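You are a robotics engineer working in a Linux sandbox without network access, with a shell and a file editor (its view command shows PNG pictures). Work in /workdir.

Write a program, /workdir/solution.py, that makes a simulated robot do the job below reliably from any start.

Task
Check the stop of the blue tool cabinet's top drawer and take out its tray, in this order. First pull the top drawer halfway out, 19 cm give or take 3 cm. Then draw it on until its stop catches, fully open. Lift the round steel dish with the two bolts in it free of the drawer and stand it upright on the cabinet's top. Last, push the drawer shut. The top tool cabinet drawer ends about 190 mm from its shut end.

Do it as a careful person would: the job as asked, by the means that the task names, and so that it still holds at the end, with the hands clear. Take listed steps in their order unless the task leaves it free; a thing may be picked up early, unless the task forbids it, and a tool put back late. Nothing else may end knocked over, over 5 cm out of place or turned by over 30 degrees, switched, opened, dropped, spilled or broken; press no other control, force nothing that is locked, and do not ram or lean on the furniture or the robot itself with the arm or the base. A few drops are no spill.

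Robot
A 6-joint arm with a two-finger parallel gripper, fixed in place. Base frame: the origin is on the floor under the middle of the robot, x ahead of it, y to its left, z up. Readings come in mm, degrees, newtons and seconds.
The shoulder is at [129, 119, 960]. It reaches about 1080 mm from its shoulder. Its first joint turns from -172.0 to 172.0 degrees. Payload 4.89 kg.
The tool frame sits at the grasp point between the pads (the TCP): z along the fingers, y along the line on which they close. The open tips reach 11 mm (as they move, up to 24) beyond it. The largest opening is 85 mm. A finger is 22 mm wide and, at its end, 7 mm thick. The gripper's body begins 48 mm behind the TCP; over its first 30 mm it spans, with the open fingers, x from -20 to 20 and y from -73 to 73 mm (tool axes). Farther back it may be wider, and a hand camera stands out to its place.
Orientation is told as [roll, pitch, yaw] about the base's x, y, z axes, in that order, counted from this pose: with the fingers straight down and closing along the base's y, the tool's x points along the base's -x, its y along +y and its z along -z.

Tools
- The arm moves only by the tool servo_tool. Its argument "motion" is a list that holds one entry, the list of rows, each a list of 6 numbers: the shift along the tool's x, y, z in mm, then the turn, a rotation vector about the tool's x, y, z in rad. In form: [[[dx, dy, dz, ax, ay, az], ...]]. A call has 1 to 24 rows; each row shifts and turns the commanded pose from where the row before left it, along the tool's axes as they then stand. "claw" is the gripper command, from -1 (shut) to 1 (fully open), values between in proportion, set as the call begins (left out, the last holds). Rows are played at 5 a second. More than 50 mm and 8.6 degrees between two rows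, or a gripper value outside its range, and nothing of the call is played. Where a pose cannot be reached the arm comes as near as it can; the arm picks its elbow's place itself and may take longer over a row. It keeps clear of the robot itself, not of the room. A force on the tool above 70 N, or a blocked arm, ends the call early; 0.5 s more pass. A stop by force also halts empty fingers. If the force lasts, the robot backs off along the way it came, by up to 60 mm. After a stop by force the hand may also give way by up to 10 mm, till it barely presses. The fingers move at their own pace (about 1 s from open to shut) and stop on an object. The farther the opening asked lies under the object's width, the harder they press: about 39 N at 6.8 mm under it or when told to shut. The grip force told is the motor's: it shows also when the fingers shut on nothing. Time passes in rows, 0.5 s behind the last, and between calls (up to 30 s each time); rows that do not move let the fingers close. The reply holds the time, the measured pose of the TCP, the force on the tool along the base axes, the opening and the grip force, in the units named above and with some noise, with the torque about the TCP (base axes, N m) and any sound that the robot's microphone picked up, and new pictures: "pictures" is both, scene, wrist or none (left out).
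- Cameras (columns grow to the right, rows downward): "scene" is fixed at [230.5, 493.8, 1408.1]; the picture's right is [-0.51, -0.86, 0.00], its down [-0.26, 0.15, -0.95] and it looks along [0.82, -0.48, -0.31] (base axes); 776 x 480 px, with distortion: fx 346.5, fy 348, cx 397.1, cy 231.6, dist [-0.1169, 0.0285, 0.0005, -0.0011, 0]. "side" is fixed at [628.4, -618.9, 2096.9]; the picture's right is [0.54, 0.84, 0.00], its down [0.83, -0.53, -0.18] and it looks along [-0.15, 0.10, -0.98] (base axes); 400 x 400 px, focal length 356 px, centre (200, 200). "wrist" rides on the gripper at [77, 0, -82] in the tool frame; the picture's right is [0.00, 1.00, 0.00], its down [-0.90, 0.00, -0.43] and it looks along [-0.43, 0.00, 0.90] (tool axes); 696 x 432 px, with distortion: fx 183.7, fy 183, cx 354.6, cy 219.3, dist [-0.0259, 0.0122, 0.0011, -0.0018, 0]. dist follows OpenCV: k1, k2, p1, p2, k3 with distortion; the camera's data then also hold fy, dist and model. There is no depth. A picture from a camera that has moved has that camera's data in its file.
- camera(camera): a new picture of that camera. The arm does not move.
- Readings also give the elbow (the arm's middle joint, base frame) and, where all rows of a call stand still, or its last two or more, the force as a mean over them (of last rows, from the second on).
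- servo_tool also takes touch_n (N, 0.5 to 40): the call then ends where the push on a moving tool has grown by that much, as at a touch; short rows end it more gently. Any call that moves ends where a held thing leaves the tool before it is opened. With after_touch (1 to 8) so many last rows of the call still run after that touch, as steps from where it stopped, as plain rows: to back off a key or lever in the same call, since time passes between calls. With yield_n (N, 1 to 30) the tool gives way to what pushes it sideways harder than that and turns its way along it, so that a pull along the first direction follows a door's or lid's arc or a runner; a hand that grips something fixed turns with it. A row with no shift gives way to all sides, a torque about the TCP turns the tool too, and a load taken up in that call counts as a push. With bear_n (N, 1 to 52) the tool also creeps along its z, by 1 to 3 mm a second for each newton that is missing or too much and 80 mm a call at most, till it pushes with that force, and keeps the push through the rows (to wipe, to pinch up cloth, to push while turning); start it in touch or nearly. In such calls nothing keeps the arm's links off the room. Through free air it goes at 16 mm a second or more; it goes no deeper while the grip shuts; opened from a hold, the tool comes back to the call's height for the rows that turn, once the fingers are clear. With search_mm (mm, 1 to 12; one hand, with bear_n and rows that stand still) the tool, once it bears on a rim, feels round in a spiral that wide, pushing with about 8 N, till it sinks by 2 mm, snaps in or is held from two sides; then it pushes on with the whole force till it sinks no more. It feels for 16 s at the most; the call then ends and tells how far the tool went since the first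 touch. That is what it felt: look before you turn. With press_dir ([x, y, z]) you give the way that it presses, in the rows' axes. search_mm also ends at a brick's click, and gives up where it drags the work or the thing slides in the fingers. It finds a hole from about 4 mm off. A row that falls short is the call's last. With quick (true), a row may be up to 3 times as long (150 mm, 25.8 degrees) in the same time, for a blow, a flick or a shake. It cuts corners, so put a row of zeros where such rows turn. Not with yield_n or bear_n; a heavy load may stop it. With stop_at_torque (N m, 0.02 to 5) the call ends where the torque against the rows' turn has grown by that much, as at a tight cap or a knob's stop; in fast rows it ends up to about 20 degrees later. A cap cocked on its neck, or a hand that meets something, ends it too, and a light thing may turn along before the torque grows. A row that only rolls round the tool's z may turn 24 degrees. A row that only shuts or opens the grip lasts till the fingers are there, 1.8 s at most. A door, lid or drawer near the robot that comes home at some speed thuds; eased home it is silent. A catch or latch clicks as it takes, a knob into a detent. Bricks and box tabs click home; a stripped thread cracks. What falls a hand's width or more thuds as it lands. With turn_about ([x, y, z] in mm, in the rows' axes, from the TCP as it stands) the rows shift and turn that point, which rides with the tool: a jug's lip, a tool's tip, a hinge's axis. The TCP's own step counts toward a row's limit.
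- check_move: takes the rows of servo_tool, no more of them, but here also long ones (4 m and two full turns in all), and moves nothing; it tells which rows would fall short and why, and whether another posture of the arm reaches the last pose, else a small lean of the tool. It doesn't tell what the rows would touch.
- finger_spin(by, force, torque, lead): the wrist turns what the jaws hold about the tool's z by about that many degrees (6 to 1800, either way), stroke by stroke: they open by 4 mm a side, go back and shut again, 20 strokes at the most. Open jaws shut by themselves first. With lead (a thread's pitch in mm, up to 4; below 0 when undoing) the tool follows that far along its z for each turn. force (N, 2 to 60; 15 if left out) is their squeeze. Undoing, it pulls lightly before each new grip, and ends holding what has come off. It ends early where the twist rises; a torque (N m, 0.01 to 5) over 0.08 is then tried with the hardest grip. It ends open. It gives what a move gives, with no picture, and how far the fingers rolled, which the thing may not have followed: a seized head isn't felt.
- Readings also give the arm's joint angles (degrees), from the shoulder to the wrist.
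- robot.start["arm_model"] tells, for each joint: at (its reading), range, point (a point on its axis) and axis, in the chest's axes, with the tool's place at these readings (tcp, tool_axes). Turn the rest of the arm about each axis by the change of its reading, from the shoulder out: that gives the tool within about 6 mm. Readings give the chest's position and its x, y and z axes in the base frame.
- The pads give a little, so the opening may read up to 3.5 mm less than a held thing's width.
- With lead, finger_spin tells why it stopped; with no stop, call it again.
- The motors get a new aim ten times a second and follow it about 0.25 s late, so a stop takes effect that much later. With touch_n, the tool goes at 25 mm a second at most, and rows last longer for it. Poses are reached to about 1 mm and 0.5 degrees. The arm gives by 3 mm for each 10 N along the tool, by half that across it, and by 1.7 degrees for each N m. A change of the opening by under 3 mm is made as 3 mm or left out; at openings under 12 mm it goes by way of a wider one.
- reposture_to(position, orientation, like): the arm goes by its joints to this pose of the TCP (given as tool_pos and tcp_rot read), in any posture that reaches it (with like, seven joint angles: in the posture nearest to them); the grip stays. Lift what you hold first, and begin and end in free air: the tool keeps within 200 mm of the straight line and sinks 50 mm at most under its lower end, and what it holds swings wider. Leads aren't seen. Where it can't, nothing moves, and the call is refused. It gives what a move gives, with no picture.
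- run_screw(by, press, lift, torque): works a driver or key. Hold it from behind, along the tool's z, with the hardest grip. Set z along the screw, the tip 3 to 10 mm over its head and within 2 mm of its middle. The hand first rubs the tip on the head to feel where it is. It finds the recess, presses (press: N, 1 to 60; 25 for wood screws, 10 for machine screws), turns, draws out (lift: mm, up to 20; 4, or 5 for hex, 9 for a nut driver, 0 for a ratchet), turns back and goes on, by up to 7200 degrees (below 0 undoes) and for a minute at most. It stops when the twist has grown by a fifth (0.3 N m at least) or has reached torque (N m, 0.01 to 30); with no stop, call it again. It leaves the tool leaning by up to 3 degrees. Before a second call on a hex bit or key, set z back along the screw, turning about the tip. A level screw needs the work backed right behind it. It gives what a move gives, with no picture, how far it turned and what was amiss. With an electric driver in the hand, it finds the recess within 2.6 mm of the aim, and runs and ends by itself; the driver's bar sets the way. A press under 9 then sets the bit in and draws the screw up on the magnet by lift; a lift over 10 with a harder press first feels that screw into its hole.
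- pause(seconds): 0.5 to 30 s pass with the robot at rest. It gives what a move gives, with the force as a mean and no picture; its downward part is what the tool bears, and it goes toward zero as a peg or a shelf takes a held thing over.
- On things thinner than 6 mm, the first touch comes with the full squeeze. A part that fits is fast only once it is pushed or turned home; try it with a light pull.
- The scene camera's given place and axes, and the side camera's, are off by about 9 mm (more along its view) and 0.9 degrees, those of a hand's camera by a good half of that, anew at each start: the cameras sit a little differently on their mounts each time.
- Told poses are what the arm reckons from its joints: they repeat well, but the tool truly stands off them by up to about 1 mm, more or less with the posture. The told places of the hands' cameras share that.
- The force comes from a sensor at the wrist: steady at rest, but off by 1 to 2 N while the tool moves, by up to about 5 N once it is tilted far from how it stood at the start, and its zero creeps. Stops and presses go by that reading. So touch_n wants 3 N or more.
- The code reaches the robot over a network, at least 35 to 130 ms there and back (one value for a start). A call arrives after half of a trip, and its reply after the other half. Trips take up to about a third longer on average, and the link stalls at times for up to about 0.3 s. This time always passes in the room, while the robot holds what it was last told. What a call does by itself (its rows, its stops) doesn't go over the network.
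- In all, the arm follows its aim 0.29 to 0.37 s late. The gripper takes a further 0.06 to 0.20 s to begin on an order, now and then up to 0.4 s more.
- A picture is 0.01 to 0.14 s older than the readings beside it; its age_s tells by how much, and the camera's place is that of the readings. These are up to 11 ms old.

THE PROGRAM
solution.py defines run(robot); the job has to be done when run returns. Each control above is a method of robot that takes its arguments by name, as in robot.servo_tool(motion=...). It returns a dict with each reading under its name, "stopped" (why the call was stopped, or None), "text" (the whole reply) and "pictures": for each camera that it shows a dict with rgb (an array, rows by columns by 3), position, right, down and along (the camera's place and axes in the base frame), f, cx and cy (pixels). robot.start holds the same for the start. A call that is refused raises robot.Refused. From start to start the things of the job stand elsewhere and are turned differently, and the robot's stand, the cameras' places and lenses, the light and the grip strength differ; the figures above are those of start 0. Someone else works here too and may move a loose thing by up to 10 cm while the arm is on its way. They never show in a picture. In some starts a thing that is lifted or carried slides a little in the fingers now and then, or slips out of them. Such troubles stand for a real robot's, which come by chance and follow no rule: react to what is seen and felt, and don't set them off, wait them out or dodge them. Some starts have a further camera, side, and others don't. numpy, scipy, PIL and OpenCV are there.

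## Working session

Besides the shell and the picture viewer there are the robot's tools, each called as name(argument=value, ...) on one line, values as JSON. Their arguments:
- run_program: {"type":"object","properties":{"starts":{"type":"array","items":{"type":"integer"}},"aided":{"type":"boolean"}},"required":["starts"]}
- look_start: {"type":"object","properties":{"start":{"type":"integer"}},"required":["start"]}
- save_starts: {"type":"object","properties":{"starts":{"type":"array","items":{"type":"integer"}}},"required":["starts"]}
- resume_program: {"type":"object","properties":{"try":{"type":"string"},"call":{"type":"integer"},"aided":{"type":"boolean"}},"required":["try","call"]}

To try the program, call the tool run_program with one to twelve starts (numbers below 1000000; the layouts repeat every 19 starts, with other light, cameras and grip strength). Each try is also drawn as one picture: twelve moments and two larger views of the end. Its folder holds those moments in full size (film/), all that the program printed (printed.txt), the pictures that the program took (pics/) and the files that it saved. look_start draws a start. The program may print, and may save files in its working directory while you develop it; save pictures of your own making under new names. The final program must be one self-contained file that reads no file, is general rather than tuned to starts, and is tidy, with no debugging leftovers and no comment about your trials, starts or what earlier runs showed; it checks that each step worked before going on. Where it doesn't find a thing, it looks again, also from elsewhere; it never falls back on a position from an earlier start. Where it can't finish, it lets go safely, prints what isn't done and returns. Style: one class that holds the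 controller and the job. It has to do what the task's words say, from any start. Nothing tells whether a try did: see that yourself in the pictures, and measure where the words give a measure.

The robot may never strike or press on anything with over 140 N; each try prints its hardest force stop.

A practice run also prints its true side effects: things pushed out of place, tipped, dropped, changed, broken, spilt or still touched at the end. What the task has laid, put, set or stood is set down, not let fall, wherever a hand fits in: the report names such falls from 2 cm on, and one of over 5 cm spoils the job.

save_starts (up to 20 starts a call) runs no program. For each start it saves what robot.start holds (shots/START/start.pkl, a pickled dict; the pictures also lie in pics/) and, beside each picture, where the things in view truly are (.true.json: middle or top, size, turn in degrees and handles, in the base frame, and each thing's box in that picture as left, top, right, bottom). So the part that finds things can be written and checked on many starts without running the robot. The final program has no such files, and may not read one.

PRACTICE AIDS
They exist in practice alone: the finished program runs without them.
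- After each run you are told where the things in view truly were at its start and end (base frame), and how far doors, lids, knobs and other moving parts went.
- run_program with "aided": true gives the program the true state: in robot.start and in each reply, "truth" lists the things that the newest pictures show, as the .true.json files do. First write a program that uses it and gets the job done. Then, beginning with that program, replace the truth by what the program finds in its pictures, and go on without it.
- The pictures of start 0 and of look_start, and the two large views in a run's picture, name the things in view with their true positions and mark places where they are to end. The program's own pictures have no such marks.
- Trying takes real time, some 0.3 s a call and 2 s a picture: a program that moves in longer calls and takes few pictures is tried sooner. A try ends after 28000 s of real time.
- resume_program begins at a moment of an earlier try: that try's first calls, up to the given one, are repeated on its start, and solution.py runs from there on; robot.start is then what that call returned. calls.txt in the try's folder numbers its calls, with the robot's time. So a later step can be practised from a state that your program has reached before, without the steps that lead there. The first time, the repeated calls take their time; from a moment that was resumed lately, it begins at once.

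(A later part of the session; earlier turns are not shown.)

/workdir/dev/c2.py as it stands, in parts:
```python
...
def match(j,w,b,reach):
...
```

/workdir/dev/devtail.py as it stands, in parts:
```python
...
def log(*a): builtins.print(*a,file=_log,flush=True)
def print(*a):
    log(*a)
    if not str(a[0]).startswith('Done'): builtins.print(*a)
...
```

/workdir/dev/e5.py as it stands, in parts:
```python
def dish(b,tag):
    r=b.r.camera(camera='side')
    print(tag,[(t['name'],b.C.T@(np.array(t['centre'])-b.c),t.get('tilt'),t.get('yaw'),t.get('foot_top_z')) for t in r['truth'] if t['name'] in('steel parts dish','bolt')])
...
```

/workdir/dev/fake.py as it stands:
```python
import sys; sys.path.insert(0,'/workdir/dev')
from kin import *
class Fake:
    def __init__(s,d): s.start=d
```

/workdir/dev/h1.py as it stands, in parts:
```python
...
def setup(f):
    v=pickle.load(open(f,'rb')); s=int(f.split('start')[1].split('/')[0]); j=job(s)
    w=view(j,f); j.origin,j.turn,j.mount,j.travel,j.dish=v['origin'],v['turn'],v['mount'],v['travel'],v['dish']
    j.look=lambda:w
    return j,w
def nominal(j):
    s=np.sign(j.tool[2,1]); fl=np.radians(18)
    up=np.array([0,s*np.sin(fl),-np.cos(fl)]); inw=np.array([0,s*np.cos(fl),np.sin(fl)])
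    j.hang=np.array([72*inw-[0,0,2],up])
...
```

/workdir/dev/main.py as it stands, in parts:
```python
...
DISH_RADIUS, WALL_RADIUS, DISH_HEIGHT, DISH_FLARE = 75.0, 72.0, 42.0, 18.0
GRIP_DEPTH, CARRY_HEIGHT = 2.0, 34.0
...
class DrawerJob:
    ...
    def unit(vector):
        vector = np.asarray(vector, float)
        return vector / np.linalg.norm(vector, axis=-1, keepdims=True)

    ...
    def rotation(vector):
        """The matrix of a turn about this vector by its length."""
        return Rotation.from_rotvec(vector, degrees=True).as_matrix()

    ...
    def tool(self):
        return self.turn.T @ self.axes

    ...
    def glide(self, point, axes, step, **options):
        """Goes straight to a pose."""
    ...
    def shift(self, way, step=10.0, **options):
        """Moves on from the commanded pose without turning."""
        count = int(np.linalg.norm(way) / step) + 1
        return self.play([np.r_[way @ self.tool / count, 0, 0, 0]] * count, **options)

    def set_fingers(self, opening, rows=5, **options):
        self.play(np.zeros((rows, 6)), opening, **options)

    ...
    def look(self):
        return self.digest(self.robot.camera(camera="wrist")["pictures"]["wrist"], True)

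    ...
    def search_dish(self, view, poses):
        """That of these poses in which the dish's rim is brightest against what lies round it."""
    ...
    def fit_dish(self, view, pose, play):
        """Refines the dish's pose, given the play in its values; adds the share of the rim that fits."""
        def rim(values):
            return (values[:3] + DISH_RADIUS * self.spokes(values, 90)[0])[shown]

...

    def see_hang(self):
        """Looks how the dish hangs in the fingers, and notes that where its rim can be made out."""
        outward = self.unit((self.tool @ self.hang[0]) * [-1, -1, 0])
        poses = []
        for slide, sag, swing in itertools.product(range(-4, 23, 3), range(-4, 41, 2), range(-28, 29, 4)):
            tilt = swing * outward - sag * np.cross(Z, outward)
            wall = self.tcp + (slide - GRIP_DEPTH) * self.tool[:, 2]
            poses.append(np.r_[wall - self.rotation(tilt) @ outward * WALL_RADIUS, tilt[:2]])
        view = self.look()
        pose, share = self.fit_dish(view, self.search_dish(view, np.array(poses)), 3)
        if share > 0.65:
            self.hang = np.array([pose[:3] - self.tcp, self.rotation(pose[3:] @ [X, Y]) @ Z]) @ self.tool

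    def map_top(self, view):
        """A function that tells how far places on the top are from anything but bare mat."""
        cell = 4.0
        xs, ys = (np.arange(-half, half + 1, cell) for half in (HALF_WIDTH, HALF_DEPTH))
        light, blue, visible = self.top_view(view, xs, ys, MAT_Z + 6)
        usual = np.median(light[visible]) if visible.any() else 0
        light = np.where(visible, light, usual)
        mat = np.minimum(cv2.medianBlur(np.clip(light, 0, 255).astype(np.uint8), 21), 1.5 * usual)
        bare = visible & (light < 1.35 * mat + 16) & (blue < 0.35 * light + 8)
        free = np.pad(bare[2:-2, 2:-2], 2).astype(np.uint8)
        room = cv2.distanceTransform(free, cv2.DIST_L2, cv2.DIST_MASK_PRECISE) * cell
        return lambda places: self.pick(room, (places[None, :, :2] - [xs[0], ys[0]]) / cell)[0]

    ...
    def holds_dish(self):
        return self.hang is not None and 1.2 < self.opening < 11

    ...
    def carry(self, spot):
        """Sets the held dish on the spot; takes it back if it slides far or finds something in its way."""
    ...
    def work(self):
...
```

```bash
cd /workdir/dev; cat main.py | sed -n 760,900p; cat devtail.py; cat sumr.sh; cat h1.py; cat cal.py
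```

```text
        raise RuntimeError("there is no room for the dish on the top")

    def plan_carries(self, spots, room, shunned):
        """Plans that grip the dish's wall, if possible not at a shunned side, and reach a free spot."""
        merits = np.minimum(room(spots) - DISH_RADIUS, 30) / 40 - np.linalg.norm(spots - self.dish, axis=1) / 600
        plans = []
        for side, flip in itertools.product(range(0, 360, 15), (1, -1)):
            offset, axes = self.wall_grip(side, flip)
            back = -70 * axes[:, 2]
            x, y, z = self.dish + (DISH_RADIUS + 36) * self.heading(side)
            if z < MAT_Z and not (abs(x) < INNER_HALF_WIDTH and PANEL_BACK_Y - self.travel < y < FACE_Y):
                continue
            taking = self.ease(np.vstack([self.dish + back, self.carry_way(spots[0])[:-1]]) + offset, axes).min()
            if taking <= 0:
                continue
            placing = np.min([self.ease(spots + offset + lift, axes) for lift in (0, back)], axis=0)
            placing[room(spots + offset) < 18] = -9
            best = np.argmax(placing + merits)
            merit = merits[best] - sum(abs((side - other + 180) % 360 - 180) < 25 for other in shunned)
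            plans.append((min(taking, placing[best]), merit, self.dish + offset + back, axes,
                          side, offset, spots[best]))
        return plans

    def holds_dish(self):
        return self.hang is not None and 1.2 < self.opening < 11

    def bring(self, place):
        """Takes the held dish, level, to a place; tells whether it is there with nothing in its way."""
        for _ in range(3):
            if not self.holds_dish():
                break
            axes = Rotation.align_vectors([Z], [self.tool @ self.hang[1]])[0].as_matrix() @ self.tool
            self.glide(place - axes @ self.hang[0], axes, 8, touch_n=12)
            if self.touched or not self.holds_dish():
                break
            self.see_hang()
            middle, upward = self.hang @ self.tool.T
            if np.linalg.norm(self.tcp + middle - place) < 6 and upward[2] > np.cos(np.radians(5)):
                return True
        return False

    def lower(self, depth):
        """Lowers the held dish until something bears it; returns the height of its rim."""
        self.shift(-depth * Z, 2, touch_n=4)
        if self.holds_dish():
            self.see_hang()
        return (self.tcp + self.tool @ self.hang[0])[2]

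    def carry(self, spot):
        """Sets the held dish on the spot; takes it back if it slides far or finds something in its way."""
        way, passed = self.carry_way(spot), []
        for place in way:
            if not self.bring(place):
                break
            passed.append(place)
            if len(passed) < len(way) and self.hang[0] @ self.hang[1] < -14:
                break
        else:
            if self.lower(CARRY_HEIGHT + 15) < spot[2] + 8:
                self.dish = spot
                return
        for place in reversed(passed):
            self.bring(place)
        if self.holds_dish():
            self.lower(40)

    def release_dish(self):
        self.hang = None
        self.set_fingers(26)
        self.shift(-70 * self.tool[:, 2])

    def move_dish(self, shunned):
        """One attempt to take the dish to a free spot on the top."""
        plans = self.plan_carries(*self.free_spots(), shunned)
        _, axes, side, offset, spot = self.reach("the dish", plans, 26)
        pose = self.see_dish(self.look())
        if pose is None or np.linalg.norm(pose[:3] - self.dish) > 15:
            return
        self.dish = pose[:3]
        self.glide(self.dish + offset, axes, 4, touch_n=5)
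        if np.linalg.norm(self.tcp - self.dish - offset) < 5 and self.grip(5, 3.8):
            self.hang = np.array([-offset, Z]) @ axes
            self.carry(spot)
        else:
            shunned.append(side)
        self.release_dish()

    def stand_dish_on_top(self):
        shunned = []
        self.find_dish(np.array([0, FACE_Y - self.travel / 2, FLOOR_Z]))
        for _ in range(8):
            self.move_dish(shunned)
            x, y, z, *tilt = self.find_dish(self.dish)
            on_mat = abs(x) < HALF_WIDTH - DISH_RADIUS and abs(y) < HALF_DEPTH - DISH_RADIUS
            if on_mat and abs(z - MAT_Z - DISH_HEIGHT) < 4 and np.hypot(*tilt) < 3:
                return
        raise RuntimeError("the dish could not be set down on the top")

    # ---------------------------------------------------------------- the job

    def let_go(self):
        """Sets down whatever is held, opens the fingers and draws the hand back."""
        if self.holds_dish():
            self.lower(200)
        self.set_fingers(min(self.opening + 22, MAX_OPENING))
        self.shift(-50 * self.tool[:, 2], touch_n=10)

    def work(self):
        steps = [("find the cabinet", self.find_cabinet),
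                 ("pull the drawer halfway out", self.open_halfway),
                 ("draw the drawer to its stop", self.open_fully),
                 ("stand the dish on the top", self.stand_dish_on_top),
                 ("push the drawer shut", self.shut_drawer)]
        for index, (name, step) in enumerate(steps):
            try:
                step()
            except (RuntimeError, self.robot.Refused) as trouble:
                print(f"Not done: {', '.join(name for name, _ in steps[index:])} ({trouble}).")
                self.let_go()
                return
            print(f"Done: {name}.")


def run(robot):
    DrawerJob(robot).work()


# ---- development logging only
import pickle, time, builtins
np.set_printoptions(precision=1,suppress=True,linewidth=220)
_log=open('log.txt','w')
def log(*a): builtins.print(*a,file=_log,flush=True)
def print(*a):
    log(*a)
    if not str(a[0]).startswith('Done'): builtins.print(*a)
class Dev(DrawerJob):
    n=0
    def note(self,r):
        self.reply=r; super().note(r)
    def play(self, rows, opening=None, **o):
        ok=super().play(rows, opening, **o); r=self.reply
        ex=[l for l in r['text'].split('\n') if not l.startswith(('clock','tool_pos','elbow','chest','joint','tcp_rot','ft_','wrist_t','grip_w','finger_f','truth','mean'))]
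        log(f"   t{r['clock']:.0f} n{len(rows)} {o or ''} p",self.tcp,'F',self.turn.T@r['ft_force'],'w',self.opening,r['finger_force'],'q',self.posture.round().astype(int),[e[:110] for e in ex] or '')
        return ok
    def look(self):
        r=self.robot.camera(camera='wrist'); P=r['pictures']['wrist']; Dev.n+=1; v=self.digest(P,True)
        pickle.dump(dict(P=dict(P),hand=(self.position,self.axes,self.opening),origin=self.origin,turn=self.turn,mount=self.mount,travel=self.travel,dish=self.dish,truth=r.get('truth')),open(f'v{Dev.n:02d}.pkl','wb'))
        tr=[(t['name'][:6],t.get('now',''),self.to_cabinet(np.array(t['centre'])),t.get('tilt','')) for t in r.get('truth') or [] if t['name'] in('steel parts dish','top tool cabinet drawer')]
        log(f'  look v{Dev.n:02d} w {self.opening}',' '.join(f'{a} {b} {c if a!="top to" else ""} {d}' for a,b,c,d in tr))
        return v
def _wrap(name):
    f=getattr(DrawerJob,name)
    def g(self,*a,**k):
        t=time.process_time(); r=f(self,*a,**k)
        extra=''
        if name in('search_cabinet','fit_cabinet'): extra=f'origin {self.origin} yaw {np.degrees(np.arctan2(self.turn[1,0],self.turn[0,0])):.2f} mount {self.mount.round(2).tolist()}'
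        if name=='reach':
            extra=f'{a[0]} best {sorted([(round(float(p[0]),2),round(float(p[1]),2)) for p in a[1]],key=lambda p:-p[0]-p[1])[:1]}'; r2=' '.join(str(x) for x in [x for x in r if np.ndim(x)<2]+[r[1][:,2]*100])
        elif name=='route':
            if r is not None and len(r)==2: return r
            r2=None if r is None else r.round().astype(int).tolist()
        elif name=='see_hang': r2=f'depth {self.hang[0]@self.hang[1]:.1f} {self.hang[0]} {self.hang[1]*100}'
        elif name=='fit_dish': r2=f'{r[0]} {r[1]:.2f}'
        else: r2=r
        log(f' {name} ->',r2,extra,f'({time.process_time()-t:.1f}s)')
        return r
    setattr(Dev,name,g)
for _n in ('search_cabinet','fit_cabinet','read_drawer','fit_dish','reach','route','see_hang','bring'): _wrap(_n)
def run(robot):
    Dev(robot).work()
#!/bin/bash
cd /workdir/runs
for d in $1_start*; do L=$d/log.txt
echo "== $d $(grep -c Done $L) done; $(grep -h fit_cabinet $L | tail -1 | cut -c16-20); $(grep -h ' reach ->' $L | sed 's/.*\] the/the/' | tr '\n' ';' | sed 's/ ([0-9.]*s)//g; s/the drawer.s //g; s/best //g') dr $(grep -h read_drawer $L | awk '{print $3}' | tr '\n' ' ') hang $(grep -h see_hang $L | awk '{print $4}' | tr '\n' ' ')"
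grep -h "out of reach\|left the\|thud\|Not done\|bring -> False\|route -> None" $L | cut -c1-260
done
from cal import *
import sys
def setup(f):
    v=pickle.load(open(f,'rb')); s=int(f.split('start')[1].split('/')[0]); j=job(s)
    w=view(j,f); j.origin,j.turn,j.mount,j.travel,j.dish=v['origin'],v['turn'],v['mount'],v['travel'],v['dish']
    j.look=lambda:w
    return j,w
def nominal(j):
    s=np.sign(j.tool[2,1]); fl=np.radians(18)
    up=np.array([0,s*np.sin(fl),-np.cos(fl)]); inw=np.array([0,s*np.cos(fl),np.sin(fl)])
    j.hang=np.array([72*inw-[0,0,2],up])
if __name__=='__main__':
  ims=[]
  for f in sys.argv[1:]:
    j,w=setup('/workdir/runs/'+f+'.pkl'); nominal(j); j.see_hang()
    m,u=j.hang@j.tool.T; tilt=np.degrees(np.cross(Z,u))[:2]; pose=np.r_[j.tcp+m,tilt]
    im=draw(j,w,pose[:3]+75*j.spokes(pose,90)[0],k=2,col=(255,0,0))
    ims.append(im[200:700,300:1100] )
    print(f,j.hang[0]@j.hang[1],pose)
  while len(ims)%2: ims.append(ims[0]*0)
  save(np.vstack([np.hstack(ims[i:i+2]) for i in range(0,len(ims),2)]))
from fake import *
import main, pickle, glob, cv2
from main import *
def job(start):
    d,th=load(start%19); j=main.DrawerJob(Fake(d)); t=th['tool cabinet top']
    j.origin=np.r_[t['top'][:2],0.]; j.turn=j.rotation(t['yaw']*Z); j.cabinet_known=True
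    return j
def view(j,f):
    v=pickle.load(open(f,'rb')); j.position,j.axes,j.opening=v['hand']
    w=j.digest(v['P'],True); w['rgb']=v['P']['rgb']; w['pk']=v; return w
def draw(j,w,pts,k=2,col=(255,255,0),im=None):
    if im is None: im=cv2.resize(w['rgb'],None,fx=k,fy=k,interpolation=cv2.INTER_CUBIC)
    px,vis=j.project(w,pts)
    for p in px[vis]: cv2.circle(im,tuple(int(round(x*16)) for x in (p+0.5)*k-0.5),12,col,-1,cv2.LINE_AA,4)
    return im
def save(im,n='z'): cv2.imwrite(f'/workdir/pics/{n}.png',np.ascontiguousarray(im[:,:,::-1]))
```

```bash
cd /workdir/dev; grep -B3 -A1 "see_hang" ../runs/013_start108/log.txt | cut -c1-220; python h1.py 013_start108/v11 013_start108/v12 013_start108/v13 013_start108/v14
```

```text
   t86 n2 {'touch_n': 12} p [  68.1 -414.7  906.8] F [ 0.8 -0.1 -3.7] w 5.1 30.8 q [-49   8 124 144  77  42] 
  look v11 w 5.1 
 fit_dish -> [  -5.  -417.3  906.1    0.8   -2.5] 0.98  (0.0s)
 see_hang -> depth 2.6 [ 2.5 69.5 22.7] [  1.5  34.4 -93.9]  (0.2s)
 bring -> True  (0.2s)
   t92 n16 {'touch_n': 12} p [  69.6 -412.7 1033.5] F [ 0.5  0.2 -3.6] w 5.1 30.1 q [-51  -2 114 124  74  40] 
  look v12 w 5.1 
 fit_dish -> [   0.1 -415.3 1040.1    1.6   -1.3] 0.69  (0.0s)
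 see_hang -> depth 8.2 [ 2.1 67.5 18. ] [  4.2  36.8 -92.9]  (0.2s)
 bring -> True  (0.2s)
   t106 n39 {'touch_n': 12} p [  90.2 -107.3 1028.2] F [ 0.3  0.2 -4. ] w 5.1 30.8 q [-69  25  79 110  69  21] 
  look v13 w 5.1 
 fit_dish -> [  12.7 -110.5 1027.5   -2.9    2.8] 0.82  (0.0s)
 see_hang -> depth -4.7 [ 2.4 71.8 29.2] [ -1.   32.  -94.7]  (0.2s)
   t107 n3 {'touch_n': 12} p [  97.3 -107.2 1040.8] F [ 0.5 -0.2 -4.1] w 5.1 30.6 q [-68  24  79 111  73  22] 
  look v14 w 5.1 
 fit_dish -> [  20.  -110.4 1036.    -0.2   -0. ] 0.82  (0.0s)
 see_hang -> depth -4.8 [ 2.6 71.7 29.2] [ -1.3  31.9 -94.8]  (0.2s)
 bring -> True  (0.4s)
   t113 n25 {'touch_n': 4} p [  97.  -106.3 1001.6] F [ 1.2  0.3 -1.8] w 5.1 29.9 q [-68  26  83 116  72  22] ['stopped in row 23: the force on the tool changed by as much as was asked; the commanded pose now lies on the
  look v15 w 5.1 
 fit_dish -> [  23.8 -109.  1003.1    0.7   -0.8] 0.92  (0.0s)
 see_hang -> depth 2.6 [ 2.  69.7 22.4] [  0.6  34.  -94.1]  (0.2s)
   t115 n5  p [  96.4 -107.1 1001.7] F [ 0.6 -0.  -0.1] w 25.8 0.0 q [-68  26  83 116  73  22] 
013_start108/v11 2.6160990479549038 [-5.00120244e+00 -4.17272325e+02  9.06144638e+02  7.67068443e-01
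 -2.53642281e+00]
013_start108/v12 1.0979742410237556 [-4.72542681e+00 -4.15633472e+02  1.03505828e+03  2.11964661e-01
  3.63166285e-01]
013_start108/v13 -4.778101502052276 [  12.66767779 -110.51597902 1027.3787669    -3.01102456    2.80070057]
013_start108/v14 1.9021130325903035 [ 2.59208905e+01 -1.07914741e+02  1.04344936e+03  5.94325473e-01
  6.05567039e-01]
```

View /workdir/pics/z.png

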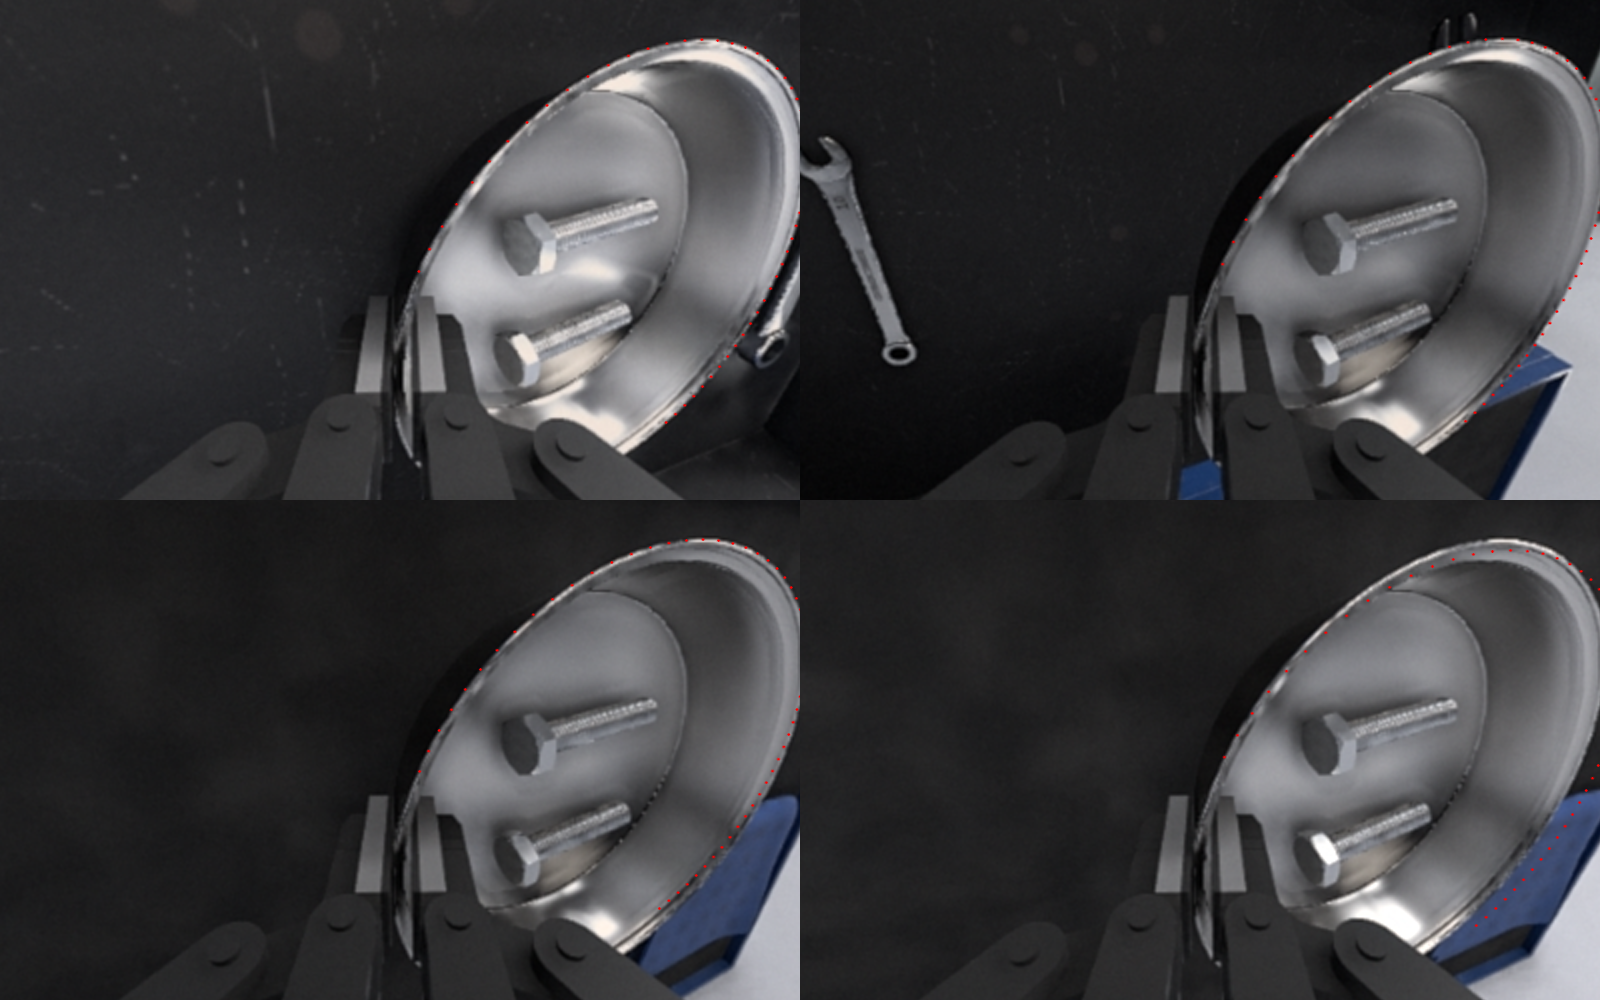

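```bash
cd /workdir/dev; cat > h2.py <<'EOF'
from h1 import *
import re
np.set_printoptions(precision=1,suppress=True,linewidth=220)
def held(run):
    L=open(run+'/log.txt').read().split('\n'); out=[]; last=None
    for l in L:
        m=re.match(r'  look (v\d+)',l)
        if m: last=m.group(1)
        if l.startswith(' see_hang'): out.append(last)
    return out
runs=sorted(glob.glob('/workdir/runs/01[2-9]_start*'))
if len(sys.argv)>1: runs=[r for r in runs if any(a in r for a in sys.argv[1:])]
for run in runs:
    hang=None; s=''
    for v in held(run):
        j,w=setup(f'{run}/{v}.pkl')
        if hang is None: nominal(j); h0=j.hang.copy()
        else: j.hang=hang
        j.see_hang(); hang=j.hang.copy()
        ang=np.degrees(np.cross(h0[1],hang[1]))
        s+=f' | {v} {hang[0]@hang[1]:5.1f} {np.linalg.norm(ang):4.1f}'
    print(run[-12:],s)
EOF
python h2.py
```

```text
/012_start19  | v12   3.5  2.2 | v13   1.6  1.9 | v14   2.5  2.1 | v15   2.2  1.9
/012_start21  | v11   0.1  1.2 | v12   0.1  1.2 | v13   0.1  1.5 | v14   0.6  1.3
/012_start24  | v12   0.5  1.6 | v13  -0.5  1.5 | v14  -6.1  1.8 | v15  -5.6  2.0 | v16  -6.1  1.5
/012_start26  | v11   0.8  1.7 | v12   0.8  2.0 | v13  -0.4  3.5 | v14   0.6  2.3 | v15   0.6  1.9
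/012_start27  | v11   1.0  1.9 | v12  -2.3  1.9 | v13  -3.6  2.6 | v14  -3.6  1.9
/012_start30  | v11   1.4  1.6 | v12   0.1  1.5 | v13  -0.5  1.2 | v14   0.3  1.0
/012_start33  | v11   1.4  2.2 | v12   0.9  2.5 | v13   0.3  2.3 | v14  -0.1  2.3 | v15  -0.3  2.1
/012_start34  | v11  -1.0  1.7 | v12  -0.4  2.0 | v13  -0.1  2.2 | v14  -0.5  2.2 | v15  -0.7  2.1
/012_start36  | v11  -0.6  2.1 | v12  -0.7  2.3 | v13  -3.6  3.0 | v14  -5.3  4.5 | v15  -3.8  4.3
/012_start37  | v11   3.1  2.4 | v12  -1.0  2.7 | v13   2.2  2.3 | v14   1.9  2.3
013_start101  | v11   1.2  2.1 | v12   1.1  2.0 | v13   1.2  2.2 | v14   0.5  2.1 | v15   1.1  2.1 | v16   1.5  2.0
013_start102  | v11   2.7  2.1 | v12   3.8  2.8 | v13   3.4  2.6 | v14   2.1  2.1
013_start103  | v11   1.4  1.9 | v12  -1.2  2.4 | v13   1.4  1.9 | v14   1.2  1.6
013_start104  | v11   1.0  1.8 | v12  -3.1  1.6 | v13   0.1  2.9 | v14  -1.6  1.9
013_start105  | v11   6.4  3.6 | v12   3.8  3.1 | v13   1.4  2.7 | v14   2.2  2.5
013_start106  | v11  -0.2  1.9 | v12  -0.6  1.9 | v13  -1.8  3.3 | v14  -0.7  2.1 | v15  -2.4  1.5
013_start107  | v11   0.2  1.7 | v12   1.3  2.3 | v13   2.9  2.9 | v14  -0.5  2.1 | v15   1.3  2.2
013_start108  | v11   2.6  2.3 | v12   8.2  4.3 | v13  -4.7  0.9 | v14  -4.8  1.0 | v15   2.6  1.9
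013_start109  | v11  -0.2  2.2 | v12  -0.1  2.4 | v13   0.1  2.4 | v14   0.7  2.5 | v15   0.3  2.3
013_start110  | v11   3.2  1.6 | v12   2.1  1.5 | v13   2.1  1.4 | v14   1.7  1.1
013_start111  | v11   3.0  1.8 | v12   2.3  1.9 | v13  -2.1  1.4 | v14  -1.0  1.6
013_start112  | v11   2.3  2.2 | v12  -2.3  2.4 | v13   1.2  2.0 | v14   0.4  2.0
```

```bash
cd /workdir/dev; cp main.py main_v1.py; python - <<'EOF'
s=open('main.py').read()
old=s[s.index('    def see_hang(self):'):s.index('    def map_top(self, view):')]
new='''    def see_hang(self):
        """Looks how the dish hangs in the fingers, and notes it where its rim has clearly moved."""
        middle, upward = self.hang @ self.tool.T
        outward = self.unit(middle * [-1, -1, 0])
        poses = []
        for slide, sag, swing in itertools.product(range(-4, 23, 2), range(-4, 41, 2), range(-28, 29, 4)):
            tilt = swing * outward - sag * np.cross(Z, outward)
            wall = self.tcp + (slide - GRIP_DEPTH) * self.tool[:, 2]
            poses.append(np.r_[wall - self.rotation(tilt) @ outward * WALL_RADIUS, tilt[:2]])
        view = self.look()
        _, as_before = self.fit_dish(view, np.r_[self.tcp + middle, np.degrees(np.cross(Z, upward))[:2]], 0.1)
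        pose, share = self.fit_dish(view, self.search_dish(view, np.array(poses)), 3)
        if share > max(as_before + 0.15, 0.65):
            self.hang = np.array([pose[:3] - self.tcp, self.rotation(pose[3:] @ [X, Y]) @ Z]) @ self.tool

'''
open('main.py','w').write(s.replace(old,new))
EOF
cat > h3.py <<'EOF'
import h2
EOF
sed -i 's/        j.see_hang(); hang=j.hang.copy()/        sh=[]; f0=j.fit_dish\n        def ff(*a):\n            r=f0(*a); sh.append(r[1]); return r\n        j.fit_dish=ff; j.see_hang(); hang=j.hang.copy()/; s/{np.linalg.norm(ang):4.1f}/{np.linalg.norm(ang):4.1f} ({sh[0]:.2f} {sh[1]:.2f})/' h2.py; python h2.py
```

```text
/012_start19  | v12   3.2  2.1 (0.00 1.00) | v13   3.2  2.1 (1.00 1.00) | v14   3.2  2.1 (1.00 1.00) | v15   3.2  2.1 (1.00 1.00)
/012_start21  | v11   0.1  1.2 (0.00 0.87) | v12   0.1  1.2 (0.68 0.62) | v13   0.1  1.2 (0.96 1.00) | v14   0.1  1.2 (1.00 1.00)
/012_start24  | v12  -0.2  1.4 (0.00 1.00) | v13  -0.2  1.4 (1.00 1.00) | v14  -7.0  1.5 (0.00 1.00) | v15  -7.0  1.5 (1.00 1.00) | v16  -7.0  1.5 (1.00 1.00)
/012_start26  | v11   0.8  1.7 (0.00 1.00) | v12   0.8  1.7 (0.92 1.00) | v13  -4.1  2.4 (0.37 0.66) | v14  -0.5  2.0 (0.72 1.00) | v15  -0.5  2.0 (0.98 1.00)
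/012_start27  | v11   0.6  1.8 (0.00 1.00) | v12   0.6  1.8 (0.65 0.74) | v13  -5.2  2.5 (0.00 0.96) | v14  -4.9  2.0 (0.46 1.00)
/012_start30  | v11   1.2  1.6 (0.00 1.00) | v12   1.2  1.6 (0.82 0.81) | v13   1.2  1.6 (1.00 1.00) | v14   1.2  1.6 (0.94 1.00)
/012_start33  | v11   1.4  2.2 (0.00 1.00) | v12   1.4  2.2 (0.98 1.00) | v13   1.4  2.2 (1.00 0.96) | v14   1.4  2.2 (1.00 1.00) | v15   1.4  2.2 (1.00 1.00)
/012_start34  | v11  -1.0  1.7 (0.00 1.00) | v12  -1.0  1.7 (1.00 1.00) | v13  -1.0  1.7 (0.90 0.98) | v14  -1.0  1.7 (0.98 1.00) | v15  -1.0  1.7 (1.00 1.00)
/012_start36  | v11  -0.6  2.1 (0.00 0.96) | v12  -0.6  2.1 (0.98 0.98) | v13  -0.6  2.1 (0.76 0.75) | v14  -3.9  4.4 (0.00 1.00) | v15  -3.9  4.4 (0.96 1.00)
/012_start37  | v11   3.4  2.4 (0.00 0.98) | v12   3.4  2.4 (0.71 0.81) | v13   3.4  2.4 (0.98 1.00) | v14   2.4  2.3 (0.82 1.00)
013_start101  | v11   1.2  2.1 (0.00 1.00) | v12   1.2  2.1 (1.00 1.00) | v13   1.2  2.1 (1.00 1.00) | v14   1.2  2.1 (1.00 1.00) | v15   1.2  2.1 (1.00 1.00) | v16   1.2  2.1 (1.00 1.00)
013_start102  | v11   0.1  1.4 (0.00 1.00) | v12   0.1  1.4 (0.70 0.81) | v13   0.1  1.4 (0.87 1.00) | v14   0.1  1.4 (1.00 0.98)
013_start103  | v11   1.1  1.8 (0.00 1.00) | v12   1.1  1.8 (0.61 0.75) | v13   1.1  1.8 (0.98 0.96) | v14   1.1  1.8 (0.98 0.98)
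013_start104  | v11   1.0  1.8 (0.00 0.96) | v12   1.0  1.8 (0.73 0.77) | v13  -0.1  2.8 (0.38 1.00) | v14  -0.1  2.8 (0.94 1.00)
013_start105  | v11   6.4  3.6 (0.00 0.78) | v12   2.1  2.8 (0.75 0.98) | v13   2.1  2.8 (1.00 1.00) | v14   2.1  2.8 (0.98 1.00)
013_start106  | v11   0.7  2.2 (0.00 0.96) | v12   0.7  2.2 (0.98 1.00) | v13   0.7  2.2 (0.64 0.72) | v14   0.7  2.2 (0.96 0.98) | v15   0.7  2.2 (1.00 0.98)
013_start107  | v11   0.2  1.7 (0.00 1.00) | v12   0.2  1.7 (0.98 1.00) | v13   0.2  1.7 (0.70 0.77) | v14   0.2  1.7 (0.96 1.00) | v15   0.2  1.7 (1.00 1.00)
013_start108  | v11   2.3  2.2 (0.00 1.00) | v12   2.3  2.2 (0.70 0.67) | v13   2.3  2.2 (0.83 0.82) | v14   2.3  2.2 (0.85 0.84) | v15   2.3  2.2 (0.85 0.92)
013_start109  | v11  -0.2  2.2 (0.00 1.00) | v12  -0.2  2.2 (1.00 1.00) | v13  -0.2  2.2 (1.00 0.98) | v14  -0.2  2.2 (1.00 1.00) | v15  -0.2  2.2 (1.00 1.00)
013_start110  | v11   3.3  1.6 (0.00 1.00) | v12   3.3  1.6 (0.98 1.00) | v13   3.3  1.6 (1.00 1.00) | v14   3.3  1.6 (1.00 1.00)
013_start111  | v11   2.6  1.7 (0.00 1.00) | v12   2.6  1.7 (0.82 0.88) | v13  -1.4  1.6 (0.00 1.00) | v14  -1.4  1.6 (1.00 1.00)
013_start112  | v11   0.5  1.7 (0.00 0.96) | v12   0.5  1.7 (0.71 0.70) | v13   0.5  1.7 (1.00 1.00) | v14   0.9  2.0 (0.71 1.00)
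```

```bash
cd /workdir/dev; python - <<'EOF'
s=open('main.py').read()
s=s.replace("if share > max(as_before + 0.15, 0.65):","if share > max(as_before + 0.15, 0.7):")
s=s.replace("self.hang[0] @ self.hang[1] < -14","self.hang[0] @ self.hang[1] < -12")
old=s[s.index('    def bring(self, place):'):s.index('    def carry(self, spot):')]
new='''    def bring(self, place):
        """Takes the held dish, level, to a place; tells whether it is there with nothing in its way."""
        for _ in range(3):
            if not self.holds_dish():
                break
            axes = Rotation.align_vectors([Z], [self.tool @ self.hang[1]])[0].as_matrix() @ self.tool
            self.glide(place - axes @ self.hang[0], axes, 8, touch_n=12)
            blocked = self.touched
            if not self.see_hang() or blocked:
                break
            middle, upward = self.hang @ self.tool.T
            if np.linalg.norm(self.tcp + middle - place) < 6 and upward[2] > np.cos(np.radians(5)):
                return True
        return False

    def lower(self, depth):
        """Lowers the held dish until something bears it; returns the height of its rim."""
        self.shift(-depth * Z, 2, touch_n=4)
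        self.see_hang()
        return (self.tcp + self.tool @ self.hang[0])[2]

'''
s=s.replace(old,new)
s=s.replace('''        """Looks how the dish hangs in the fingers, and notes it where its rim has clearly moved."""
''','''        """Tells whether the dish is still held, and notes how it hangs if its rim has clearly moved."""
        self.set_fingers(0, 2)
        if not self.holds_dish():
            return False
''')
s=s.replace('''self.rotation(pose[3:] @ [X, Y]) @ Z]) @ self.tool

''','''self.rotation(pose[3:] @ [X, Y]) @ Z]) @ self.tool
        return True

''')
s=s.replace('see_hang','check_hold')
open('main.py','w').write(s)
d=open('devtail.py').read().replace('see_hang','check_hold')
open('devtail.py','w').write(d)
EOF
sed -i 's/see_hang/check_hold/g' sumr.sh
cat > hack.py <<'EOF'

HACK=None
class Hack(Dev):
    nb=0; nf=0
    def bring(self,place):
        r=super().bring(place); Hack.nb+=1
        if (HACK=='slip1' and Hack.nb==1) or (HACK=='slip_top' and r and np.hypot(*place[:2]-self.dish[:2])>150 and Hack.nf==0):
            Hack.nf=1
            log('HACK slip'); self.set_fingers(16,4)
            if HACK=='slip1': self.shift(20*Z)
            self.set_fingers(0,4)
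        if HACK=='error' and Hack.nb==2:
            self.robot.servo_tool(motion=[[[500,0,0,0,0,0]]])
        return r
    def find_dish(self,near):
        r=super().find_dish(near)
        if HACK=='moved' and Hack.nf==0:
            Hack.nf=1; self.dish=self.dish+[60*(-1 if self.dish[0]>0 else 1),-30,0]; log('HACK moved')
        return r
def run(robot):
    global HACK
    k=KEYS[int(abs(robot.start['tool_pos'][0])*10+abs(robot.start['tool_pos'][1])*10+robot.start['pictures']['wrist']['rgb'].sum())%len(KEYS)]
    HACK=k; log('HACK',k); builtins.print('HACK',k)
    robot.start['pictures'].pop('side',None)
    Hack(robot).work()
EOF
(cat main.py devtail.py; echo "KEYS=['slip1']"; cat hack.py) > ../solution.py; python -c "import ast;ast.parse(open('/workdir/solution.py').read())"
```

```text
(no output)
```

run_program(starts=[104,108])

```text
start 104: the program ran to its end; ended at 222 s after 100 calls; force stops 0; side effects: none; picture: runs/014_start104/film.png
truly, at the start (base frame, mm): top tool cabinet drawer middle [850.0, 519.0, 872.0], slid to 0.0 (shut 0.0, open 375.0); tool cabinet top top [850.0, 618.0, 960.0], turned 0.0 degrees
truly, at the end (base frame, mm): top tool cabinet drawer middle [850.0, 519.0, 872.0], slid to -0.0 (shut 0.0, open 375.0); steel parts dish middle [910.0, 506.0, 981.0], turned 175.0 degrees; tool cabinet top top [850.0, 618.0, 960.0], turned 0.0 degrees; bolt middle [760.0, 490.0, 969.0], turned -79.0 degrees; bolt middle [918.0, 509.0, 980.0], turned 150.0 degrees; bolt middle [922.0, 528.0, 980.0], turned 152.0 degrees; bolt middle [720.0, 570.0, 969.0], turned -160.0 degrees; folded cleaning cloth middle [625.0, 690.0, 970.0], turned 180.0 degrees; second tool cabinet drawer middle [850.0, 519.0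, 779.0], slid to 0.0 (shut 0.0, open 375.0)
truly, parts that move: top tool cabinet drawer slides from 0 (shut) to 375 (open) mm: 0 at the start, 0 to 375 on the way, -0 at the end; second tool cabinet drawer slides from 0 (shut) to 375 (open) mm: 0 at the start, 0 to 0 on the way, 0 at the end; third tool cabinet drawer slides from 0 (shut) to 375 (open) mm: 0 at the start, 0 to 0 on the way, 0 at the end; fourth tool cabinet drawer slides from 0 (shut) to 375 (open) mm: 0 at the start, 0 to 0 on the way, 0 at the end
HACK slip1

start 108: the program ran to its end; ended at 187 s after 77 calls; force stops 0; side effects: none; picture: runs/014_start108/film.png
truly, at the start (base frame, mm): top tool cabinet drawer middle [600.0, -569.0, 872.0], slid to 0.0 (shut 0.0, open 375.0); tool cabinet top top [600.0, -668.0, 960.0], turned 180.0 degrees; bolt middle [690.0, -540.0, 969.0], turned 101.0 degrees
truly, at the end (base frame, mm): top tool cabinet drawer middle [600.0, -569.0, 872.0], slid to -0.0 (shut 0.0, open 375.0); steel parts dish middle [576.0, -558.0, 981.0], turned 6.0 degrees; tool cabinet top top [600.0, -668.0, 960.0], turned 180.0 degrees; bolt middle [576.0, -536.0, 983.0], turned 5.0 degrees; bolt middle [579.0, -580.0, 983.0], turned 5.0 degrees; bolt middle [690.0, -540.0, 969.0], turned 101.0 degrees; bolt middle [730.0, -620.0, 969.0], turned 20.0 degrees; second tool cabinet drawer middle [600.0, -569.0, 779.0], slid to 0.0 (shut 0.0, open 375.0); folded cleaning cloth middle [825.0, -740.0, 970.0], turned 0.0 degrees
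truly, parts that move: top tool cabinet drawer slides from 0 (shut) to 375 (open) mm: 0 at the start, 0 to 375 on the way, -0 at the end; second tool cabinet drawer slides from 0 (shut) to 375 (open) mm: 0 at the start, 0 to 0 on the way, 0 at the end; third tool cabinet drawer slides from 0 (shut) to 375 (open) mm: 0 at the start, 0 to 0 on the way, 0 at the end; fourth tool cabinet drawer slides from 0 (shut) to 375 (open) mm: 0 at the start, 0 to 0 on the way, 0 at the end
HACK slip1
```

```bash
cd /workdir/runs; sed -n '/HACK slip$/,$p' 014_start104/log.txt | cut -c1-170 | head -70; echo; sed -n '/HACK slip$/,$p' 014_start108/log.txt | cut -c1-170 | head -36
```

```text
HACK slip
   t88 n4  p [  32.6 -420.   909. ] F [-0.9 -1.4 -1. ] w 16.0 0.8 q [   2   45   68  131   81 -116] 
   t89 n3  p [  32.7 -419.5  929.2] F [-0.5 -1.  -0.8] w 16.0 0.3 q [   2   44   67  129   81 -116] 
   t91 n4  p [  32.9 -419.9  928.9] F [-1.1 -0.   0. ] w 4.0 36.1 q [   2   44   67  128   81 -117] 
   t94 n14 {'touch_n': 12} p [  33.3 -419.5  988.8] F [-0.3  0.5 -0.5] w 0.0 30.4 q [   2   41   63  122   82 -116] ['stopped in row 8: the held thing left the tool; the 
   t95 n2  p [  33.4 -419.5  988.8] F [-0.2  0.9 -0.8] w 0.0 29.9 q [   2   41   63  122   82 -116] 
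 check_hold -> depth 0.0 [  1.7 -68.   24.1] [  1.6 -33.4 -94.2]  (0.0s)
 bring -> False  (0.0s)
 bring -> False  (0.0s)
   t97 n5  p [  33.4 -419.5  988.8] F [-0.4  0.9 -0.8] w 26.0 0.1 q [   2   41   63  122   82 -116] 
   t99 n7  p [  12.5 -430.8 1054.5] F [ 0.3 -0.4 -1. ] w 26.0 0.2 q [   1   36   62  116   81 -117] 
   t103 n15  p [  10.5 -409.1 1138.2] F [-0.9 -1.   0.3] w 85.2 0.0 q [  4  36  50 106  87 -10] 
  look v13 w 85.2 
 fit_dish -> [ -64.  -213.5 1002.     0.     0. ] 0.00  (0.0s)
 fit_dish -> [  70.2 -400.1  894.5    0.4   -0.4] 1.00  (0.0s)
   t106 n8  p [-123.9 -164.1 1220.3] F [-0.3  0.8 -0.6] w 85.2 0.0 q [ 23  28  56 114  84 -10] 
  look v14 w 85.2 
   t110 n13  p [ -10.4 -447.1  960.2] F [ 0.2 -0.9 -0.3] w 26.4 0.2 q [   0   36   74  126   81 -119] 
 reach -> [ -10.4 -446.6  959.2] 210 [-61.8 -35.7  -1.9] [  70. -110. 1002.] [ 26.8  15.5 -95.1] the dish best [(1.0, 0.23)] (0.0s)
  look v15 w 26.4 
 fit_dish -> [ 244.  -185.5 1002.     0.     0. ] 0.00  (0.0s)
 fit_dish -> [  69.8 -401.2  894.2   -0.1   -0.4] 0.95  (0.0s)
   t115 n18 {'touch_n': 5} p [   7.7 -437.2  890.7] F [ 0.2 -0.2  0. ] w 26.4 0.3 q [   1   43   74  133   82 -118] 
   t118 n7  p [   8.1 -436.2  891.3] F [0.8 1.5 1.5] w 2.8 34.4 q [   1   43   74  134   82 -118] 
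   t119 n2 {'touch_n': 12} p [   8.1 -437.9  906.6] F [ 0.6 -0.8 -3.7] w 2.8 34.3 q [   1   42   72  130   81 -118] 
   t120 n2  p [   8.  -437.8  906.7] F [ 0.6 -1.  -4.1] w 2.8 34.6 q [   1   42   72  130   82 -118] 
  look v16 w 2.8 
 fit_dish -> [  69.7 -401.9  907.7   -0.2    0.7] 0.00  (0.0s)
 fit_dish -> [  69.5 -404.1  905.5   -0.7    2.4] 0.94  (0.0s)
 check_hold -> depth 1.8 [  1.8 -66.6  22. ] [  0.7 -33.7 -94.1]  (0.5s)
 bring -> True  (0.5s)
   t123 n16 {'touch_n': 12} p [   8.  -437.3  959.7] F [ 0.5 -1.  -0.3] w 0.0 31.6 q [   1   39   70  126   81 -118] ['stopped in row 7: the held thing left the tool; the
   t124 n2  p [   8.  -437.3  959.7] F [ 0.6 -0.4 -0.5] w 0.0 32.2 q [   1   39   70  126   81 -118] 
 check_hold -> depth 1.8 [  1.8 -66.6  22. ] [  0.7 -33.7 -94.1]  (0.0s)
 bring -> False  (0.0s)
 bring -> False  (0.0s)
   t127 n5  p [   8.  -437.3  959.7] F [ 0.6 -0.7 -0.5] w 26.0 0.0 q [   1   39   70  126   81 -118] 
   t129 n8  p [ -11.6 -448.2 1026.3] F [ 0.2 -0.7 -0.8] w 26.0 0.2 q [   0   33   70  119   81 -119] 
   t133 n15  p [ -16.3 -423.5 1138.8] F [ 0.7 -0.4 -1.2] w 84.8 0.1 q [  3  31  58 109  86 -10] 
  look v17 w 84.8 
 fit_dish -> [ -28.  -165.5 1002.     0.     0. ] 0.00  (0.0s)
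 fit_dish -> [  61.4 -401.4  894.5    0.5   -0.6] 1.00  (0.0s)
   t136 n8  p [-124.2 -164.  1218.7] F [-0.2 -0.2  0.4] w 84.8 0.2 q [ 23  28  56 113  85 -10] 
  look v18 w 84.8 
   t140 n11  p [ -27.6 -425.9  958.9] F [0.5 0.4 0.2] w 25.6 0.1 q [   3   35   78  130   86 -101] 
 reach -> [ -28.4 -425.5  959.2] 195 [-68.9 -18.5  -1.9] [  60. -110. 1002.] [ 29.8   8.  -95.1] the dish best [(1.0, 0.23)] (0.0s)
  look v19 w 25.6 
 fit_dish -> [ 204.  -229.5 1002.     0.     0. ] 0.00  (0.0s)
 fit_dish -> [  60.9 -402.5  893.9    0.2   -0.2] 0.98  (0.0s)
   t145 n18 {'touch_n': 5} p [  -8.3 -420.8  892. ] F [ 0.2 -0.9  0.3] w 25.6 0.0 q [   4   41   77  136   87 -101] 
   t147 n7  p [  -7.8 -420.9  892.6] F [-0.5 -1.3  2.9] w 5.2 37.1 q [   4   41   78  137   87 -100] 
   t149 n2 {'touch_n': 12} p [  -8.6 -420.5  906.1] F [ 1.5 -0.3 -4.1] w 5.2 36.9 q [   4   41   76  133   87 -100] 
   t150 n2  p [  -8.6 -420.7  906.3] F [ 0.8 -0.8 -3.9] w 5.2 36.9 q [   4   40   76  134   87 -100] 
  look v20 w 5.2 
 fit_dish -> [  60.4 -402.4  907.3   -0.4    0.6] 0.00  (0.0s)
 fit_dish -> [  60.9 -400.7  902.6   -0.8    2. ] 0.92  (0.1s)
 check_hold -> depth -1.0 [ -1.6 -68.   25. ] [ -0.1 -33.3 -94.3]  (0.6s)
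   t152 n2 {'touch_n': 12} p [  -8.6 -422.1  909.3] F [ 0.1 -0.1 -3.9] w 5.2 36.1 q [   3   40   78  137   86 -101] 
   t153 n2  p [  -8.7 -422.1  909.8] F [ 0.  -0.3 -4. ] w 5.2 37.3 q [   3   40   78  137   86 -101] 
  look v21 w 5.2 
 fit_dish -> [  60.8 -402.   908.9   -0.    -0. ] 0.98  (0.0s)
 fit_dish -> [  60.5 -402.1  908.9   -0.1    0. ] 0.98  (0.0s)
 check_hold -> depth -1.0 [ -1.6 -68.   25. ] [ -0.1 -33.3 -94.3]  (0.5s)
 bring -> True  (1.0s)
   t159 n16 {'touch_n': 12} p [  -8.7 -422.6 1036.7] F [ 0.4 -0.5 -4.1] w 5.2 37.3 q [   3   34   69  121   86 -101] 
   t160 n2  p [  -8.7 -422.5 1037.1] F [ 0.4 -0.5 -3.9] w 5.2 36.8 q [   3   34   69  121   86 -101] 
  look v22 w 5.2 
 fit_dish -> [  60.9 -402.5 1036.2   -0.    -0.1] 0.65  (0.0s)
 fit_dish -> [  61.6 -401.9 1035.3    1.2    1.1] 0.70  (0.0s)
 check_hold -> depth -1.0 [ -1.6 -68.   25. ] [ -0.1 -33.3 -94.3]  (0.3s)

HACK slip
   t88 n4  p [  68.9 -414.5  906.5] F [ 2.   0.1 -1.3] w 16.0 0.7 q [-49   8 124 144  77  42] 
   t89 n3  p [  69.3 -414.4  927.1] F [ 2.1 -0.  -0.6] w 16.0 1.2 q [-49   6 123 141  77  42] 
   t91 n4  p [  69.3 -414.3  927.3] F [ 0.5 -0.2 -0.1] w 0.0 24.5 q [-49   6 123 141  77  42] 
 bring -> False  (0.0s)
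 bring -> False  (0.0s)
   t93 n5  p [  69.2 -414.3  927.2] F [ 0.2 -0.1 -0.3] w 25.8 0.1 q [-49   6 123 141  77  42] 
   t95 n7  p [  90.  -414.1  994.5] F [ 0.4 -0.  -0.3] w 25.8 0.1 q [-51  -2 119 129  76  40] 
   t98 n10  p [  -2.4 -413.6 1153.2] F [ 0.   0.  -0.1] w 85.3 0.0 q [-38  12  74  86  90 -13] 
  look v12 w 85.3 
 fit_dish -> [ 192.  -209.5 1002.     0.     0. ] 0.00  (0.0s)
 fit_dish -> [ -12.  -416.3  894.9    0.    -0. ] 1.00  (0.0s)
   t102 n9  p [  37.1 -118.9 1256.2] F [ 0.1 -0.3 -0.2] w 85.3 0.0 q [-58  33  33  76  88 -11] 
  look v13 w 85.3 
   t106 n12  p [  81.3 -416.2  959.1] F [ 0.6 -0.1  0. ] w 26.5 0.0 q [-50   2 122 135  77  41] 
 reach -> [  81.  -416.3  959.6] 0 [71.4  0.  -1.9] [  20. -110. 1002.] [-30.9   0.  -95.1] the dish best [(1.0, 0.21)] (0.0s)
  look v14 w 26.5 
 fit_dish -> [-280.  -113.5 1002.     0.     0. ] 0.00  (0.0s)
 fit_dish -> [ -13.  -416.3  894.3    0.3    0.1] 1.00  (0.0s)
   t111 n18 {'touch_n': 5} p [  57.  -415.7  892.7] F [ 0.5 -0.   0.1] w 26.5 0.1 q [-48  11 124 147  77  43] 
   t114 n7  p [  57.4 -414.8  892.7] F [0.6 1.7 0. ] w 4.8 29.2 q [-48  11 124 147  76  43] 
   t115 n2 {'touch_n': 12} p [  58.6 -417.   907.3] F [ 0.2 -0.1 -4.3] w 4.8 30.5 q [-48   9 123 144  77  43] 
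   t116 n2  p [  58.6 -417.   907.3] F [ 0.3 -0.  -4. ] w 4.8 30.1 q [-48   9 123 144  77  43] 
  look v15 w 4.8 
 fit_dish -> [ -12.7 -417.1  908.8   -0.1   -0.3] 0.00  (0.0s)
 fit_dish -> [ -14.4 -420.1  907.     0.9   -2.5] 0.79  (0.0s)
 check_hold -> depth 2.9 [ 3.  69.5 22.5] [  1.7  34.5 -93.9]  (0.4s)
 bring -> True  (0.4s)
   t122 n16 {'touch_n': 12} p [  59.8 -413.7 1033.4] F [ 0.7 -0.1 -4.2] w 4.8 30.1 q [-50  -1 113 125  74  42] 
   t123 n2  p [  59.8 -413.7 1033.3] F [ 0.6  0.1 -4.4] w 4.8 29.8 q [-50  -1 113 125  74  42] 
  look v16 w 4.8 
 fit_dish -> [ -13.  -416.9 1036.4    0.1    0.2] 0.72  (0.0s)
 fit_dish -> [ -15.5 -417.3 1032.3   -1.9    0.6] 0.78  (0.0s)
 check_hold -> depth 2.9 [ 3.  69.5 22.5] [  1.7  34.5 -93.9]  (0.5s)
 bring -> True  (0.5s)
   t138 n39 {'touch_n': 12} p [  95.5 -105.3 1032.5] F [ 0.1 -0.2 -4.1] w 4.8 30.0 q [-69  25  80 111  71  22] 
```

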